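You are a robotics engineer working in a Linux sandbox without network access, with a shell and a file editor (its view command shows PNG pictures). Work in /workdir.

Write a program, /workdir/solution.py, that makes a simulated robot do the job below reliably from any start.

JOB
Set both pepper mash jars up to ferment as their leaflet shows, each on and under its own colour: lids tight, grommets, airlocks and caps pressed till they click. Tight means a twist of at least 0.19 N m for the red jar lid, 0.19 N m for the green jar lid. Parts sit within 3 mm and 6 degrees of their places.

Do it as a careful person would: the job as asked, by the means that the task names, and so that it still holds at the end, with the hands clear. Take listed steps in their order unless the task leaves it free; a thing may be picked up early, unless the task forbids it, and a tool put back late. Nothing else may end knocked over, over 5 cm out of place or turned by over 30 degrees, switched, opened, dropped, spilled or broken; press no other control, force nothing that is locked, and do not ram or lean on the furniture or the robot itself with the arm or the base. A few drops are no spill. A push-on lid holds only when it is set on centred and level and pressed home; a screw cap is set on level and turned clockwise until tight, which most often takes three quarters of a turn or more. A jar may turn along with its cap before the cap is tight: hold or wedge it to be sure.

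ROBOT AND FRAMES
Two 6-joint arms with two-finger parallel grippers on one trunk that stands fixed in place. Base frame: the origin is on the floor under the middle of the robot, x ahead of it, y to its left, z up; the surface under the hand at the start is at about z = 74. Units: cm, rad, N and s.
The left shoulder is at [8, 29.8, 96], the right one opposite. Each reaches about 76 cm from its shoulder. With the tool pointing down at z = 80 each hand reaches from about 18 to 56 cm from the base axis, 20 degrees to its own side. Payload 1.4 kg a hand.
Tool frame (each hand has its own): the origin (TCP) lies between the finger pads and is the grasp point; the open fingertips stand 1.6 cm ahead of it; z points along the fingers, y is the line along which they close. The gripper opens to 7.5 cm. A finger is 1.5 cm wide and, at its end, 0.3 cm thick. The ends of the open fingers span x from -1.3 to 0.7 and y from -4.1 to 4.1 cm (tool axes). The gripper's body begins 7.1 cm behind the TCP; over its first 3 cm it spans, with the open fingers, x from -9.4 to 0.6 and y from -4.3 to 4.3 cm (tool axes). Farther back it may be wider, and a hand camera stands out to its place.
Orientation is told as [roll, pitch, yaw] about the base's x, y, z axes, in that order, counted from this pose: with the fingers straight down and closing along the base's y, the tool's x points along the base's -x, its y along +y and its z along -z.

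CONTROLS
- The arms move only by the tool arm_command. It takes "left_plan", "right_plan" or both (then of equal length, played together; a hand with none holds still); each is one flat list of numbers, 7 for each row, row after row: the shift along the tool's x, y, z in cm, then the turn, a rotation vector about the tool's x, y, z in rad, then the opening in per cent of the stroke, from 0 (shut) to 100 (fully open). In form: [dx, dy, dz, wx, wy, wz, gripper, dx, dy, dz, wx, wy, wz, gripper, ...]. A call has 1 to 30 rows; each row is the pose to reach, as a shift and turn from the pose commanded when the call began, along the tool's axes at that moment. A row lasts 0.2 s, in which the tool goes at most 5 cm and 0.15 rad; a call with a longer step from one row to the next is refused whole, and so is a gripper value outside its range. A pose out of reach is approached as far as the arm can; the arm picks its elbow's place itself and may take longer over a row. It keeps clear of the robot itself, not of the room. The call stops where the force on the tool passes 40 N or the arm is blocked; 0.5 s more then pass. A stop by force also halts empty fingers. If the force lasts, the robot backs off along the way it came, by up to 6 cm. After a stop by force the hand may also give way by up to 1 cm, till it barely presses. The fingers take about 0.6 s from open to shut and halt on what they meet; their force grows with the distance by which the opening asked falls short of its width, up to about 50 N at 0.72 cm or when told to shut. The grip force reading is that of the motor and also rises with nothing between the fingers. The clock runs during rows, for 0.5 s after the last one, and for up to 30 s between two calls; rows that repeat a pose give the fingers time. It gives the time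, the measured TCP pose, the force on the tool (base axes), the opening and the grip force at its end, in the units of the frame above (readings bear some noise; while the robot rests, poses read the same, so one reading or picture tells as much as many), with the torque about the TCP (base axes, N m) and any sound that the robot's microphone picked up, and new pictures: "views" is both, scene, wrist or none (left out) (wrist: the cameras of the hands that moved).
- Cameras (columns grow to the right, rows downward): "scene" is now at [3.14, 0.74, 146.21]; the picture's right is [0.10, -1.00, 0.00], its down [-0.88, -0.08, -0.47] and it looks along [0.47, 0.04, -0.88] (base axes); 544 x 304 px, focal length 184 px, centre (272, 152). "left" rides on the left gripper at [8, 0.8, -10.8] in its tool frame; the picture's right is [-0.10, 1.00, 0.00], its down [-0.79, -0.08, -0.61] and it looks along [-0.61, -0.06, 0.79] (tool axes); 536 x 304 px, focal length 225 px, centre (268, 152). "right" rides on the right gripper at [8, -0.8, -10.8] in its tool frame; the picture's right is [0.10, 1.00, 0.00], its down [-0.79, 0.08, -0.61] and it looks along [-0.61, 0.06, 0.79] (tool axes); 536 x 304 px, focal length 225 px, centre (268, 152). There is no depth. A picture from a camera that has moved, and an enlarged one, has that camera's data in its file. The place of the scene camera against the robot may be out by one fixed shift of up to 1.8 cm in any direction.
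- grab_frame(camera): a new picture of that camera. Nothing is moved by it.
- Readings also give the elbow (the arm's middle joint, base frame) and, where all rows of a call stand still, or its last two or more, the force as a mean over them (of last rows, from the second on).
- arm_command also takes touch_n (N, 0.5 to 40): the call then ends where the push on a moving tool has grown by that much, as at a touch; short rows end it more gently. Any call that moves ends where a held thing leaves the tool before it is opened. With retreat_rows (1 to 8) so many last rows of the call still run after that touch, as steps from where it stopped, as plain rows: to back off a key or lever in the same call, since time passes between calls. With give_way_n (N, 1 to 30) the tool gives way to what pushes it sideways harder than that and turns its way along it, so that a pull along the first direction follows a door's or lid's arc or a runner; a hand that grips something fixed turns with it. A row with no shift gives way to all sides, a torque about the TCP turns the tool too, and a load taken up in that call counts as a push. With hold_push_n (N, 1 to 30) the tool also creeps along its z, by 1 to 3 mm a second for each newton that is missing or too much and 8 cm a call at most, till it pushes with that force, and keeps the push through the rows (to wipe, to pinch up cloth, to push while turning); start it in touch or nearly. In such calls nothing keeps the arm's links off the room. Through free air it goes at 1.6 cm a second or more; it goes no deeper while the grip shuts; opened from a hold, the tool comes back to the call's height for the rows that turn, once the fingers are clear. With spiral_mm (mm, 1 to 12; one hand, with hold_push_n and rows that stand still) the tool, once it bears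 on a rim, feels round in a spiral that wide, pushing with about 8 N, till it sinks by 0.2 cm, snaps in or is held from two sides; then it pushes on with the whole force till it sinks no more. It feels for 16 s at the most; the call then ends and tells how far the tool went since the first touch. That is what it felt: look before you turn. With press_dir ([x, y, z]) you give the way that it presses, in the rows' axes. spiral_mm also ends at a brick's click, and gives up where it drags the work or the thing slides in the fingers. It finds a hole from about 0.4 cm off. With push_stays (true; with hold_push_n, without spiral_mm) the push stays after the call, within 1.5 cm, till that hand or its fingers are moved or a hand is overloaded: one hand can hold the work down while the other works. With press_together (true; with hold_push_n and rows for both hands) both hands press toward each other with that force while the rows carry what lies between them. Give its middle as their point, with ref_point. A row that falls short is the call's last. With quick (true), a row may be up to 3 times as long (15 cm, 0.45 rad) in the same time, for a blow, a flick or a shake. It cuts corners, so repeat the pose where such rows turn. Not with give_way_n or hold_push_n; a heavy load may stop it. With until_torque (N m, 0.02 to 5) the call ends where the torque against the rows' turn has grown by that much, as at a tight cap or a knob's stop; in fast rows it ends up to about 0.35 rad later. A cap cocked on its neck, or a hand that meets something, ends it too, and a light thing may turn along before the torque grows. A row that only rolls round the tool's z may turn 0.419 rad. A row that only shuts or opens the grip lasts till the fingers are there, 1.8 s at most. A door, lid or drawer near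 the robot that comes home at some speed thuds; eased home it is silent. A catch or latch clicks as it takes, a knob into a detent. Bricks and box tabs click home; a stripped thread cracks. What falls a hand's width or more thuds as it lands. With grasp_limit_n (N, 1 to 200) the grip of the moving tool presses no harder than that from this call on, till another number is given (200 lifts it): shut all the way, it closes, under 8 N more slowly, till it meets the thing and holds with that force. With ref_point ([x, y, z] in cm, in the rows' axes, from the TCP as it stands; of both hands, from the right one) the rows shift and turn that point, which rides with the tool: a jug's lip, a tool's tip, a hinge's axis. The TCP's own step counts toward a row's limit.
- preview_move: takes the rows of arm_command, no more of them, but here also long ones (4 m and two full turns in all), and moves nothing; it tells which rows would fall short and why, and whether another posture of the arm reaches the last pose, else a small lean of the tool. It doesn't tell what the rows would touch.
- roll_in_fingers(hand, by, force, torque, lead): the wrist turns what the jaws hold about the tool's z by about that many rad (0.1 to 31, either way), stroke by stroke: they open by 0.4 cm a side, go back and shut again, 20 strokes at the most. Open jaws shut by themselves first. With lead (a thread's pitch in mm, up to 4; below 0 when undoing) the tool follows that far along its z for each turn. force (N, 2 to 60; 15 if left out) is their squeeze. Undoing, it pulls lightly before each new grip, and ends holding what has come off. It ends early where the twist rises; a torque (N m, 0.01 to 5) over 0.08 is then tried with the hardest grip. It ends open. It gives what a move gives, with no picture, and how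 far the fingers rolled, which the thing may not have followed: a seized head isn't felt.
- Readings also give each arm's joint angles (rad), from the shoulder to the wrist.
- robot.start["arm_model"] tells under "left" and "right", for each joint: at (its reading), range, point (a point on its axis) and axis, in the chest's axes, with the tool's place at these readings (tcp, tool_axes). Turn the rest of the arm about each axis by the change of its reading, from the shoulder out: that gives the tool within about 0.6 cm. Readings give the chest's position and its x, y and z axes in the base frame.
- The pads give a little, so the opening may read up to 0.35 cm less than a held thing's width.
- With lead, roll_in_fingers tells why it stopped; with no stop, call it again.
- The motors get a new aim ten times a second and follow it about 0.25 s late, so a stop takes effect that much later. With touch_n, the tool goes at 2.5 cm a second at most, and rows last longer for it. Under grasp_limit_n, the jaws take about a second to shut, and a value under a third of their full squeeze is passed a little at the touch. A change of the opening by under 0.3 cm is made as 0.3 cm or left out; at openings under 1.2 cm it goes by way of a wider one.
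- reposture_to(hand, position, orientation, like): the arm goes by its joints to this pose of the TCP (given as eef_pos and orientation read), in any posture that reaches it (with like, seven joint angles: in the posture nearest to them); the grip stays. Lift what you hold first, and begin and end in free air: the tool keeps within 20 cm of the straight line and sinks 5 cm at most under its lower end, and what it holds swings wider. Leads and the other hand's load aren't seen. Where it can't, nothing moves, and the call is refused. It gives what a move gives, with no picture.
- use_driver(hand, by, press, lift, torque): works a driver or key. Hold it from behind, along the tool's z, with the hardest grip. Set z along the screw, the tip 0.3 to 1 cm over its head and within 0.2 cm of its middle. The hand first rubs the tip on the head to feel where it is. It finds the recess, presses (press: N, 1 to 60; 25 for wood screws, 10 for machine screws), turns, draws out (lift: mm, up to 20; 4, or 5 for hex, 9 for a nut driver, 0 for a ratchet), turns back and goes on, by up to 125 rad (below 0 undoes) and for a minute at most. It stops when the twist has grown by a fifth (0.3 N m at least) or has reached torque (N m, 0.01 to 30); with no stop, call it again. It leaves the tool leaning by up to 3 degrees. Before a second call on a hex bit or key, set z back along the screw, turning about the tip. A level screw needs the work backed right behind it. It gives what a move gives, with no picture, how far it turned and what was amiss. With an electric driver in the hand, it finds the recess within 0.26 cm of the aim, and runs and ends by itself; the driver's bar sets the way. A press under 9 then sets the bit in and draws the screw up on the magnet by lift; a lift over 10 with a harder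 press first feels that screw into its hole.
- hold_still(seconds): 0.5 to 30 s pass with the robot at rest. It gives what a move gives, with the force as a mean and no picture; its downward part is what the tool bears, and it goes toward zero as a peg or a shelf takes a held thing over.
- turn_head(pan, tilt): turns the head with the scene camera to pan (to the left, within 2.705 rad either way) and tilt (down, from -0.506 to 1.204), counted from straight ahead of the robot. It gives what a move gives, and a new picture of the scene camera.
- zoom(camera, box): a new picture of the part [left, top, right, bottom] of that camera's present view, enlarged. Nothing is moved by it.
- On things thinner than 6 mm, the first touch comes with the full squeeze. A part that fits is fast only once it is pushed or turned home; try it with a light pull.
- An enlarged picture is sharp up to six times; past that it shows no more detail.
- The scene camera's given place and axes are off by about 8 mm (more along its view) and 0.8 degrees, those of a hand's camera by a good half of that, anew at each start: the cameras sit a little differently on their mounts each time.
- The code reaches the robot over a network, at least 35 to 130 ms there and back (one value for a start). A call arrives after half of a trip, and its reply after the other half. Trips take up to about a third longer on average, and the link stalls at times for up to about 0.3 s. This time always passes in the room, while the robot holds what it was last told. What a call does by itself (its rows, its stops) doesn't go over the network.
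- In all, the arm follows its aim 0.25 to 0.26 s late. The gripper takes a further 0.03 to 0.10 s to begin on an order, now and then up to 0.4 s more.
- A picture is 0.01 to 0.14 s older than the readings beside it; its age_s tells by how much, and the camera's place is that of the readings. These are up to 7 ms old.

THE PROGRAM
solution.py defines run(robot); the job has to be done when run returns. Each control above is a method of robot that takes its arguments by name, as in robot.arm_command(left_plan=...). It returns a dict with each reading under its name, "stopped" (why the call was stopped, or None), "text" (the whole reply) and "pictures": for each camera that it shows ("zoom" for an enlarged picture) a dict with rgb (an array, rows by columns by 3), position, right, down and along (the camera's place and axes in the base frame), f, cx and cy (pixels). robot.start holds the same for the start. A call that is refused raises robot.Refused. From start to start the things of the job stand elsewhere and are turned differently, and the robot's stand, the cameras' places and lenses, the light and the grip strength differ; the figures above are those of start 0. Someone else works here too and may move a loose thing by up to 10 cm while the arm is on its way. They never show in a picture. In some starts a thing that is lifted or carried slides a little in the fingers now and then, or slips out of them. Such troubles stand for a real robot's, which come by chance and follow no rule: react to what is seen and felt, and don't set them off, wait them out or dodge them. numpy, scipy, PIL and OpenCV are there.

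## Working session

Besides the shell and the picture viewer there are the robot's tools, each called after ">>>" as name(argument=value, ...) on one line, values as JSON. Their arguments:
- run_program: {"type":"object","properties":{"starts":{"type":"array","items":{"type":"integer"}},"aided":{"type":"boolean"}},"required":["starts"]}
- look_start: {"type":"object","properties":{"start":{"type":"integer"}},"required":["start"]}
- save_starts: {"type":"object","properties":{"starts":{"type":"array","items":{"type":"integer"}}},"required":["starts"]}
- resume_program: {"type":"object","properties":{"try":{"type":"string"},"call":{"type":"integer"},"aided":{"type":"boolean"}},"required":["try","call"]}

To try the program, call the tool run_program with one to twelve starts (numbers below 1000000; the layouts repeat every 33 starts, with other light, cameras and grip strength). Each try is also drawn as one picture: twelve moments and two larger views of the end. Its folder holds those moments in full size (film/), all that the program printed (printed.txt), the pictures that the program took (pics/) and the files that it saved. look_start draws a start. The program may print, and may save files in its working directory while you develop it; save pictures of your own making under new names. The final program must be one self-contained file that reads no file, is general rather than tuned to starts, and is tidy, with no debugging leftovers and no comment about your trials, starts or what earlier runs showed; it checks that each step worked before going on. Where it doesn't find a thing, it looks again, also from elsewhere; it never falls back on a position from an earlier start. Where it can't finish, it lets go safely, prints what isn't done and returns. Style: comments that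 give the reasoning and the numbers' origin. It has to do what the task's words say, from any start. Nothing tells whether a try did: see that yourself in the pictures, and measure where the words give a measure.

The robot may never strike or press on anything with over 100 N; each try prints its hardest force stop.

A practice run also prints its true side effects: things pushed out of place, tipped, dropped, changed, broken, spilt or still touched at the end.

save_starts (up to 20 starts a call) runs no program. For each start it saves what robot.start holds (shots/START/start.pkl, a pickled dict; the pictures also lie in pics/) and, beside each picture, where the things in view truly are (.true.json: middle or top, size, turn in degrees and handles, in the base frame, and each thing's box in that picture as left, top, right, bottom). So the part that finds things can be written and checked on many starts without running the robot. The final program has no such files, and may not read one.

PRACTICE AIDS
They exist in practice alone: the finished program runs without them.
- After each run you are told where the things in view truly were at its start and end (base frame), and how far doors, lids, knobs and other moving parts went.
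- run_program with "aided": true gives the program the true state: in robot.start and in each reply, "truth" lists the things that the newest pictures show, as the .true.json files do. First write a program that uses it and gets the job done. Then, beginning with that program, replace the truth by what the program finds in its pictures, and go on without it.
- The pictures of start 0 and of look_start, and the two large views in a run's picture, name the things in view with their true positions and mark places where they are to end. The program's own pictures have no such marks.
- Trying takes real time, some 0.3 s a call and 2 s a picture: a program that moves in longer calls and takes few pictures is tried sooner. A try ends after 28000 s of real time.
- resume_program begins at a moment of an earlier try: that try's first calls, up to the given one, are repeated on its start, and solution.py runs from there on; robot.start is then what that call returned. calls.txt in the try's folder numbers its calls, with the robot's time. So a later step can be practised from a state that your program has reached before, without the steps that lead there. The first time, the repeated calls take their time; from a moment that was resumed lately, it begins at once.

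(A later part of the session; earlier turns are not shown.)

```bash
cd /workdir && ls && wc -l src/*.py && cat tmp/e9.py && cat mk.sh ex.sh
```

```text
base0.py
bp.py
dev.py
ex.sh
kin.py
kin0.py
lay.py
mk.sh
mock.py
mont.py
old
ov.py
pics
plot.py
py
rect.py
runs
shots
solution.py
src
start0
tmp
   11 src/a_head.py
  142 src/b_kin.py
  111 src/c_shapes.py
  123 src/d_belief.py
  263 src/e_vision.py
  137 src/f_survey.py
  245 src/g_hand.py
  214 src/h_bench.py
  137 src/i_grips.py
  112 src/j_job.py
  264 src/k_fit.py
   59 src/l_run.py
 1818 total
import traceback
def wrapm(cls,name,after):
    f=getattr(cls,name)
    def g(s,*a,**k):
        c=SPY[0].calls;r=f(s,*a,**k);after(s,r,SPY[0].calls-c,*a);return r
    setattr(cls,name,g)
def rep(tag,w,m=None):
    seat,hand=w.seat,w.hand;part=seat.part
    d=(inverse(seat.at(0))@part.pose);e=part.middle-seat.at(0)[:3,3];tp,th=truth_of(part),truth_of(seat.host);s=''
    if tp and th and m is not None:
        o=carry(frame(turn(2,np.radians(th['yaw']))),seat.centre[:3,3]);s='| true %s z %.2f tilt %s/%s'%((np.array(tp['centre'])-th['centre']-o)[:2],tp['foot_top_z'][0]-th['foot_top_z'][0],tp['tilt'],th['tilt'])
        if part.kind=='lid': s+=' yaw %d %d'%(tp['yaw'],th['yaw'])
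    log('  %s t%.0f est %s z %.2f tilt %.1f %s'%(tag,SPY[0].clock,e[:2],d[2,3] if not hand.held and m is not None else w.height,seat.miss()[2],s),'' if m is None else '#%d met %.2f %.2f'%(NV[0],m.get(part,-1),m.get(seat.host,-1)))
W=[None]
def lean_of(h): return np.degrees(np.arccos(-h[2,2]))
wrapm(Fitting,'__init__',lambda s,r,c,*a:(W.__setitem__(0,s),log('==',s.seat.colour,s.seat.kind,'t%.0f'%SPY[0].clock,'call',SPY[0].calls)))
wrapm(Fitting,'choose_spin',lambda s,r,c,*a:log('  at seat',s.hand.name,'lean %.0f'%lean_of(s.hold),'gap',s.hand.gap,'stroke %.0f'%np.degrees(s.stroke),'r %.0f'%np.linalg.norm(s.seat.at(0)[:2,3]-YAW_AXIS[:2]*[1,s.hand.side])))
wrapm(Fitting,'look',lambda s,r,c,*a:rep('look',s,r))
wrapm(Hand,'sink',lambda s,r,c,*a:W[0] and W[0].hand is s and W[0].seat.part and rep('sunk(aim %d, %d) %s'%(AIM[0],c,r),W[0]))
AIM=[0];wrapm(Hand,'take_aim',lambda s,r,c,*a:AIM.__setitem__(0,c))
wrapm(Fitting,'push',lambda s,r,c,*a:log('    push',a[0],'z %.2f'%s.height))
TW=[];wrapm(Fitting,'twist',lambda s,r,c,*a:TW.append(r) if not TW or TW[-1]!=r else 0)
wrapm(Fitting,'ease_off',lambda s,r,c,*a:(log('    twist',' '.join('%d'%(100*x) for x in TW),'z %.2f'%s.height),TW.clear()))
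_pick=pick_up
def pick_up(bench,hand,part,grip,hold):
    log('  pick',part.name,part.middle,hand.name,np.array(plan_move.last),'w',grip.width,'#%d'%NV[0]);_pick(bench,hand,part,grip,hold)
    log('    picked gap',hand.gap,'hold err',offset_from(inverse(part.local),hold,PINCH)*[1,1,1,57,57,57],'t%.0f'%SPY[0].clock)
_see=see
def see(bench,hand,*things,**k):
    n=NV[0];m=_see(bench,hand,*things,**k)
    if NV[0]>n+1: log('    second look #%d'%NV[0],[round(m.get(t,-1),2) for t in things])
    return m
_fp=fit_part
def fit_part(b,seat):
    try: _fp(b,seat)
    except (Trouble,Overload) as e:
        log('TROUBLE',e,'#%d'%NV[0],'call',SPY[0].calls,[f.name for f in traceback.extract_tb(e.__traceback__) if f.name!='g'][2:]);raise
wrapm(Bench,'survey',lambda s,r,c,*a:log('survey #%d t%.0f missing'%(NV[0],SPY[0].clock),[p.name for p in s.parts if p not in s.known]))
_run=run
def run(robot):
    try: _run(Spy(robot));log('END t%.0f'%SPY[0].clock)
    except Exception: log('CRASH',traceback.format_exc())
cat src/*.py tmp/devtools.py > dev.py
cat dev.py $1 | grep -v "^from mont" > solution.py
```

```bash
cd /workdir && cat src/j_job.py src/k_fit.py src/l_run.py
```

```text
# ---------------------------------------------------------------------------
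# Picking a part up and putting it down
# ---------------------------------------------------------------------------

SEEN = 0.25  # the least share of met edges for a thing that is where it is thought to be
JAR_WEIGHT = 2.9  # N, from how far the joints give under it; the other parts are too light to tell


def see(bench, hand, part, *host, wide=False):
    """Looks at the part and its host, and once more with a wider search if one doesn't show.

    The glass of a jar may hardly show, so the stand bears witness for a jar that is in it.
    """
    witnesses = [thing.parent if thing.kind == "jar" else thing for thing in host]
    for attempt in range(2):
        met = bench.look(hand, part, *host, wide=wide or attempt > 0)
        missing = [thing for thing in [part] + witnesses if met.get(thing, SEEN) < SEEN]
        if not missing:
            return met
        for thing in missing:
            if thing is part and not bench.loose(part):
                bench.belief.loosen(part, spread(0.4, 0.3, 4, 6))
            else:
                bench.belief.loosen(bench.stack(thing)[0], spread(0.8, 0, 0, 5))
    raise Trouble(f"the {missing[0].name} is not where it should be")


def lookout(bench, hand, tool):
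    """A pose back from the grip that shows the part, with the fingers higher than any loose jar."""
    poses = np.array([shift(z=up) @ tool @ shift(z=-back) for back in (7, 10, 13, 16) for up in (0, 2, 4, 6)])
    q, margin = hand.reach(poses)
    room = bench.clearance(hand, q, hand.opening)
    score = np.minimum(margin / 0.15, 1) + np.minimum(room / 2.5, 1) + np.minimum(poses[:, 2, 3] - 86, 0) / 6
    score -= np.linalg.norm(poses[:, :3, 3] - tool[:3, 3], axis=1) / 50 + 9 * ((margin < 0.03) | (room < 0.3))
    return poses[np.argmax(score)]


def close_on(hand, part, grip):
    hand.grip(0, grip.squeeze)
    if not 0.6 < hand.gap / grip.width < 1.15:
        hand.grip(grip.opening)
        raise Trouble(f"the fingers missed the {part.name}")
    centred = inverse(hand.pose) @ part.pose
    centred[1, 3] -= carry(centred, (0, 0, grip.height))[1]
    part.put(hand, hand.pose @ centred, np.r_[0.15, 0.05, 0.15, np.radians([1.5, 2.5, 1.5])])
    hand.held, hand.grasp = part, grip


def pick_up(bench, hand, part, grip, hold):
    bench.make_way(hand)
    if part.doubt(hand) > 1.2:
        bench.take_bearings(hand)
    hand.opening = grip.opening
    bench.travel(hand, lookout(bench, hand, part.pose @ hold))
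    bench.belief.loosen(part, spread(0.15, 0, 0, 2))
    see(bench, hand, part, wide=True)
    bench.travel(hand, shift(z=0.7) @ part.pose @ hold, [bench.top] + bench.stack(part))
    see(bench, hand, part)
    hand.take_aim(part.pose @ hold, PINCH, 0.7, within=0.08)
    hand.sink(PINCH, carry(part.pose @ hold, PINCH)[2], within=0.12)
    close_on(hand, part, grip)
    hand.load = JAR_WEIGHT * (part.kind == "jar")
    hand.glide(shift(z=2.5) @ hand.pose, speed=5)
    see(bench, hand, part)


def let_go(hand, parent, sigma, by=1.3):
    part = hand.held
    pose = part.pose
    hand.held, hand.load = None, 0.0
    hand.grip(hand.grasp.width + by)
    part.put(parent, pose, sigma)


def withdraw(hand):
    hand.glide(shift(z=2.0) @ hand.pose @ shift(z=-1.5), speed=6)


def put_down(bench, hand, spots):
    """Puts the held part down at the one of the spots that suits the hand best."""
    part = hand.held
    poses = spun(spots[:, None], SPINS).reshape(-1, 4, 4)
    score = ease(bench, hand, poses @ inverse(part.local), hand.grasp.width + 1.3, [bench.top])
    if score.max() <= 0:
        raise Trouble(f"there is no place to put the {part.name} down")
    pose = poses[np.argmax(score)]
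    bench.travel(hand, shift(z=2.0) @ pose @ inverse(part.local))
    bench.look(hand, part, wide=True)
    hand.load = 0.0
    hand.glide(shift(z=-0.1) @ pose @ inverse(part.local), speed=3)
    pose[:2, 3] = part.pose[:2, 3]
    let_go(hand, bench.table, np.zeros(6))
    part.put(bench.table, pose, spread(0.3, 0.02, 0.2, 6))
    withdraw(hand)


def fetch(bench, seat):
    """Gives a hand that holds the part for the seat in such a way that it reaches the seat."""
    for _ in range(4):
        parts = [part for part in bench.known if part.kind == seat.kind and part.colour in (seat.colour, None)
                 and (bench.loose(part) or part is seat.part)]
        if not parts:
            raise Trouble(f"no {seat.kind} is to be seen")
        part = min(parts, key=lambda part: np.linalg.norm(part.middle - seat.at(0)[:3, 3]))
        hand, grip, hold, spot = plan_move(bench, part, seat, shun=0.4 * seat.failures)
        pick_up(bench, hand, part, grip, hold)
        if spot is None:
            return hand
        put_down(bench, hand, spot[None])
    raise Trouble(f"no grip on the {part.name} reaches its place")


# ---------------------------------------------------------------------------
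# Fitting a part
# ---------------------------------------------------------------------------

# The leaflet's steps: the part, what it goes on, and heights of its bottom over that thing's
# bottom, measured in pictures: where it first can touch, under which it surely has gone in,
# where it is let go, and where it is home.
STEPS = [("jar", "stand", 3.15, 2.65, 1.1, 1.2), ("weight", "jar", 9.15, 8.65, 7.6, 5.82),
         ("lid", "jar", 9.15, 8.7, 8.25, 7.8), ("grommet", "lid", 1.73, 1.55, 1.25, 1.31),
         ("airlock", "grommet", 1.5, 0.9, -0.2, -0.15), ("bell", "airlock", 6.7, 6.2, 5.05, 3.1),
         ("cap", "airlock", 6.7, 6.35, 5.9, 5.85)]
PLAY = {"jar": 0.1, "weight": 0.5, "bell": 0.15}  # how far a part that is home can be off its seat's axis
# Where a part is tried in turn, in cm from where the pictures put its seat.
PECKS = [(0, 0), (0, 0), (0, 0), (0.1, 0), (-0.05, 0.09), (-0.05, -0.09)]
FINGERTIPS = Grip(1.3, 0, 1.52)  # on a grommet or a cap; this far apart they stand beside the grommet's hole
PUSHES = (8, 17, 22, 27, 32)  # N; the fits click at 20 N at the most
# The twist is read from the motors. A lid that runs free reads 0.08 to 0.2 N m, mostly friction
# of the joints, so a reading that has grown by 0.3 N m is well over the 0.19 N m that are asked for.
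FREE_TWIST, RISE, TIGHT = 0.14, 0.11, 0.3


class Seat:
    """The place of one part."""

    def __init__(self, colour, under, kind, mouth, inside, release, home):
        self.colour, self.under, self.kind = colour, under, kind
        self.mouth, self.inside, self.release, self.home = mouth, inside, release, home
        self.centre = shift(POCKET_X * (1 if colour == "green" else -1), POCKET_Y) if kind == "jar" else np.eye(4)
        self.part, self.failures = None, 0
        self.fast = self.done = False  # fast: the part has clicked in or is on its thread

    @property
    def host(self):
        return self.under.part if isinstance(self.under, Seat) else self.under

    def at(self, height):
        return self.host.pose @ self.centre @ frame(p=np.multiply.outer(height, UP))

    def miss(self):
        """The part's distance from the seat's axis, its height in the host, and its tilt in degrees."""
        pose = inverse(self.at(0)) @ self.part.pose
        return np.hypot(*pose[:2, 3]), pose[2, 3], np.degrees(np.arccos(min(pose[2, 2], 1.0)))

    def has_taken(self):
        """Whether the part is far enough in to be left there."""
        off, height, tilt = self.miss()
        return self.fast or (off < 0.35 + PLAY.get(self.kind, 0) and height < self.inside + 0.15 and tilt < 12)

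    def settle(self, height, doubt=0.02):
        """A part that is in stands upright on the seat's axis, more exactly than a picture can tell."""
        own, play = inverse(self.at(0)) @ self.part.pose, PLAY.get(self.kind, 0.01)
        own = frame(turn(2, np.arctan2(own[1, 0], own[0, 0])), np.r_[np.clip(own[:2, 3], -play, play), height])
        self.part.put(self.host, self.at(0) @ own, spread(0.6 * min(play, 0.15), doubt, 0.05, 1.0))


class Fitting:
    """One hand at work at a seat."""

    def __init__(self, bench, seat):
        self.bench, self.seat, self.stack = bench, seat, bench.stack(seat.host)
        self.hand = self.hold = None  # the tool's pose in the part's frame
        self.spin = self.stroke = 0.0
        self.jar = seat
        while self.jar.kind != "jar":
            self.jar = self.jar.under

    def tool(self, height, turned=0.0):
        """The tool's pose with the part at that height, and turned clockwise by so much."""
        return spun(self.seat.at(height), self.spin - turned) @ self.hold

    @property
    def bottom(self):
        return inverse(self.hold)[:3, 3]

    @property
    def height(self):
        return carry(inverse(self.seat.at(0)) @ self.hand.pose, self.bottom)[2]

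    def look(self, wide=False):
        part = self.seat.part
        met = see(self.bench, self.hand, part, self.seat.host, wide=wide)
        if self.hand.held:
            self.hold = inverse(part.local)
        return met

    def shaken(self):
        """After a touch, the part may have slid in the fingers, the jar in its pocket and the stand on the table."""
        self.bench.belief.loosen(self.stack[0], spread(0.04, 0, 0, 0.3))
        if self.hand.held:
            self.bench.belief.loosen(self.seat.part, spread(0.05, 0.05, 1, 1))
        if self.jar.done:
            self.jar.settle(self.jar.home)

    def choose_spin(self, opening):
        seat = self.seat
        spins = np.arange(4) * np.pi / 2 if seat.kind == "jar" else SPINS
        score = np.minimum(*[ease(self.bench, self.hand, spun(seat.at(height), spins) @ self.hold, opening, self.stack + [seat.part])
                             for height in (seat.release, seat.mouth + 1.5)])
        if seat.kind == "lid":  # as long a stroke as the arm makes with ease
            strokes = np.minimum.accumulate([np.roll(score, steps) for steps in range(19)])
            steps = max(np.count_nonzero(strokes.max(1) > 0.45) - 1, 4)
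            score, self.stroke = strokes[steps], steps * SPINS[1]
        if score.max() <= 0:
            raise Trouble(f"the hand can't get at the place of the {seat.part.name}")
        self.spin = spins[np.argmax(score)]

    def take_aim(self, height, over, aside=(0, 0), within=0.05):
        """Hovers over the height till a picture shows that nothing is left to correct."""
        for _ in range(3):
            self.look()
            if not self.hand.take_aim(shift(*aside) @ self.tool(height), self.bottom, over, within):
                break

    def bring(self):
        """Fetches the part and lowers it into the mouth. If it stays on the rim, it is lifted and aimed anew."""
        bench, seat = self.bench, self.seat
        hand = self.hand = fetch(bench, seat)
        seat.part, self.hold = hand.held, inverse(hand.held.local)
        self.choose_spin(hand.grasp.opening)
        bench.travel(hand, self.tool(seat.mouth + 1.6))
        self.shaken()
        bench.belief.loosen(seat.part, np.r_[0.15, 0.02, 0.15, np.radians([1, 3, 1])])
        self.look(wide=True)
        for aside in PECKS:
            hand.glide(self.tool(seat.mouth + 0.6), speed=3)
            self.take_aim(seat.mouth, 0.6, aside, 0.05 if seat.kind in ("grommet", "jar") else 0.07)
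            hand.sink(self.bottom, seat.at(max(seat.inside - 0.4, seat.release))[2, 3], within=0.12)
            if seat.kind == "airlock":  # its stem is a tight fit all the way
                self.push(PUSHES[0])
            if self.height < seat.inside:
                break
            self.shaken()
        else:
            if seat.kind != "grommet":  # which finds its hole from this near once it is free
                raise Trouble(f"the {seat.part.name} doesn't go in")
        hand.load = 0.0
        if self.height > seat.release + 0.2 and seat.kind != "airlock":
            hand.glide(self.tool(seat.release), speed=1.5)
        if seat.kind == "weight":  # nothing but the aim centres it
            self.take_aim(seat.release, 0.1, within=0.05)

    def return_to(self, grip, opening):
        """Brings empty fingers to where they hold or press the part in the seat."""
        bench, seat = self.bench, self.seat
        score = np.array([seat_ease(bench, hand, grip, seat) * (1 + 0.5 * (hand is self.hand)) for hand in bench.hands])
        side, lean, _ = np.unravel_index(np.argmax(score), score.shape)
        hand = self.hand = bench.hands[side]
        self.hold, hand.opening = grip.holds[lean], opening
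        self.choose_spin(opening)
        bench.make_way(hand)
        bench.travel(hand, self.tool(seat.miss()[1] + 1.1))
        self.look(wide=True)
        height = seat.miss()[1]
        hand.take_aim(self.tool(height), self.bottom, 0.8, within=0.08)
        hand.sink(self.bottom, seat.at(height)[2, 3], within=0.15)

    def take_hold(self):
        """Shuts the fingers on the part in the seat, which is round, so its turn can be set at will."""
        part = self.seat.part
        part.pose = spun(frame(self.seat.at(0)[:3, :3], part.pose[:3, 3]), self.spin)
        close_on(self.hand, part, STANDING[part.kind])
        self.hold = inverse(part.local)

    def push(self, force):
        """Presses down and lets up in one call, since a call that ends pressed counts as blocked."""
        share = np.array([0.2, 0.4, 0.6, 0.8, 1, 1, 1, 1, 0.75, 0.5, 0.25, 0])
        start = self.height
        heights = start + (min(start, self.seat.home) - 0.15 - start) * np.maximum.accumulate(share)
        try:
            self.hand.follow(self.hand.reach(self.tool(heights))[0], push=force * share, at=self.bottom)
        except Overload:
            pass  # the arm has given all that it can in this posture
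        self.shaken()

    def press_home(self):
        for force in PUSHES:
            self.push(force)
            self.seat.fast |= "snap" in self.hand.sounds
            if self.seat.fast:
                return
        raise Trouble(f"the {self.seat.part.name} hasn't clicked")

    def twist(self):
        hand = self.hand
        return (hand.moment + np.cross(hand.pose[:3, 3] - self.seat.part.middle, hand.force) / 100)[2]

    def screw(self):
        """Turns the lid in small steps till it is tight. The pocket holds the square jar,
        and a push of 8 N keeps the lid on its thread and the stand on the table."""
        hand, hold = self.hand, self.hold
        turned, strained, free = 0.0, 0.0, [FREE_TWIST] * 3
        self.seat.fast = True
        while len(free) < 130:  # three turns
            if turned > self.stroke - 0.03:
                self.release()
                self.look()
                self.hold, back = hold, np.linspace(turned, 0, int(turned / 0.13) + 2)
                hand.follow(hand.reach(self.tool(self.seat.miss()[1], back))[0])
                self.take_hold()
                turned = 0.0
            step = min(0.05 if strained else 0.14, self.stroke - turned)
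            hand.follow(hand.reach(self.tool(self.height, turned + step * np.array([0.5, 1.0])))[0], push=8, at=self.bottom)
            turned += step
            rise = self.twist() - np.median(free)
            if rise < RISE:
                free.append(self.twist())
            strained = strained + step if rise > RISE or (strained and turned < 0.2) else 0.0
            # If the twist stays up without growing, the stand has begun to slide round.
            if rise > TIGHT or (strained > 0.5 and rise > 0.2):
                return
            if strained > 0.8:
                break
        raise Trouble(f"the {self.seat.part.name} doesn't get tight")

    def release(self):
        hand, seat = self.hand, self.seat
        if seat.kind == "lid":
            hand.follow(np.tile(hand.angles, (2, 1)), push=np.array([4, 0]), at=self.bottom)
            let_go(hand, seat.host, np.zeros(6), by=2)
            seat.settle(seat.miss()[1], doubt=0.15)
            self.bench.belief.loosen(self.stack[0], spread(0.1, 0, 0, 1))
        elif seat.kind in ("weight", "bell"):  # the fingers open only a little in the mouth, and the part sinks home
            let_go(hand, seat.host, np.zeros(6), by=0.6)
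            seat.settle(seat.home, doubt=0.2)
        else:
            let_go(hand, seat.host, spread(0.08, 0.15, 2, 1))
        self.shaken()

    def check(self):
        """Measures the part in its seat against the 3 mm and 6 degrees that are allowed."""
        seat = self.seat
        withdraw(self.hand)
        self.look()
        off, height, tilt = seat.miss()
        if abs(height - seat.home) > 0.3 or (not seat.fast and (off > 0.3 or tilt > 6)):
            raise Trouble(f"the {seat.part.name} doesn't sit right")
        seat.settle(height if seat.kind in ("lid", "cap") else seat.home, doubt=0.04)
        seat.done = True


def fit_part(bench, seat):
    """Does one step of the leaflet for one jar, or finishes it after a try that broke off."""
    work, kind = Fitting(bench, seat), seat.kind
    for hand in bench.hands:
        hand.sounds = ""
    if not (seat.part in bench.known and seat.has_taken()) or kind in ("jar", "weight", "bell"):
        work.bring()
    elif kind in ("lid", "airlock"):
        work.return_to(STANDING[kind], STANDING[kind].opening)
        work.take_hold()
    if kind == "lid":
        work.screw()
    elif kind == "airlock":
        work.press_home()
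    if work.hand:
        work.release()
    if kind in ("grommet", "cap"):
        if work.hand:
            withdraw(work.hand)
        work.return_to(FINGERTIPS, FINGERTIPS.width)
        work.press_home()
    work.check()


# ---------------------------------------------------------------------------
# The job
# ---------------------------------------------------------------------------

TRIES = 5  # for each step


def free_hands(bench, seat):
    """After a step has broken off: leaves a held part in its seat or on the table, and backs away."""
    for hand in bench.hands:
        part = hand.held
        if part:
            hand.grip(0, hand.grasp.squeeze)
            if hand.gap < 0.4 * hand.grasp.width:  # it has slipped out
                let_go(hand, bench.table, np.zeros(6))
                bench.known.remove(part)
            elif part is seat.part and seat.has_taken():
                let_go(hand, seat.host, spread(0.1, 0.2, 2, 1))
            else:
                withdraw(hand)
                put_down(bench, hand, free_spots(bench, part))
        if bench.clearance(hand, hand.angles[None], hand.gap)[0] < 1.0:
            withdraw(hand)


def start_afresh(bench, seat):
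    """Gets the hands empty and clear and checks the table. Tells whether that has worked."""
    for _ in range(3):
        try:
            free_hands(bench, seat)
            bench.survey()
            return True
        except (Trouble, Overload) as trouble:
            print(f"While backing off: {trouble}")
    return False


def run(robot):
    bench = Bench(robot)
    stand, = (part for part in bench.parts if part.kind == "stand")
    seats = {}
    for kind, host, *heights in STEPS:
        for colour in ("red", "green"):
            seats[kind, colour] = Seat(colour, seats.get((host, colour), stand), kind, *heights)
    for seat in seats.values():
        while not seat.done and seat.failures < TRIES and (seat.under is stand or seat.under.done):
            try:
                fit_part(bench, seat)
            except (Trouble, Overload) as trouble:
                print(f"{seat.colour} {seat.kind}: {trouble}")
                seat.failures += 1
                if not start_afresh(bench, seat):
                    seat.failures = TRIES
    start_afresh(bench, seat)
    for seat in seats.values():
        if not seat.done:
            print(f"Not done: the {seat.kind} of the {seat.colour} jar")
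```

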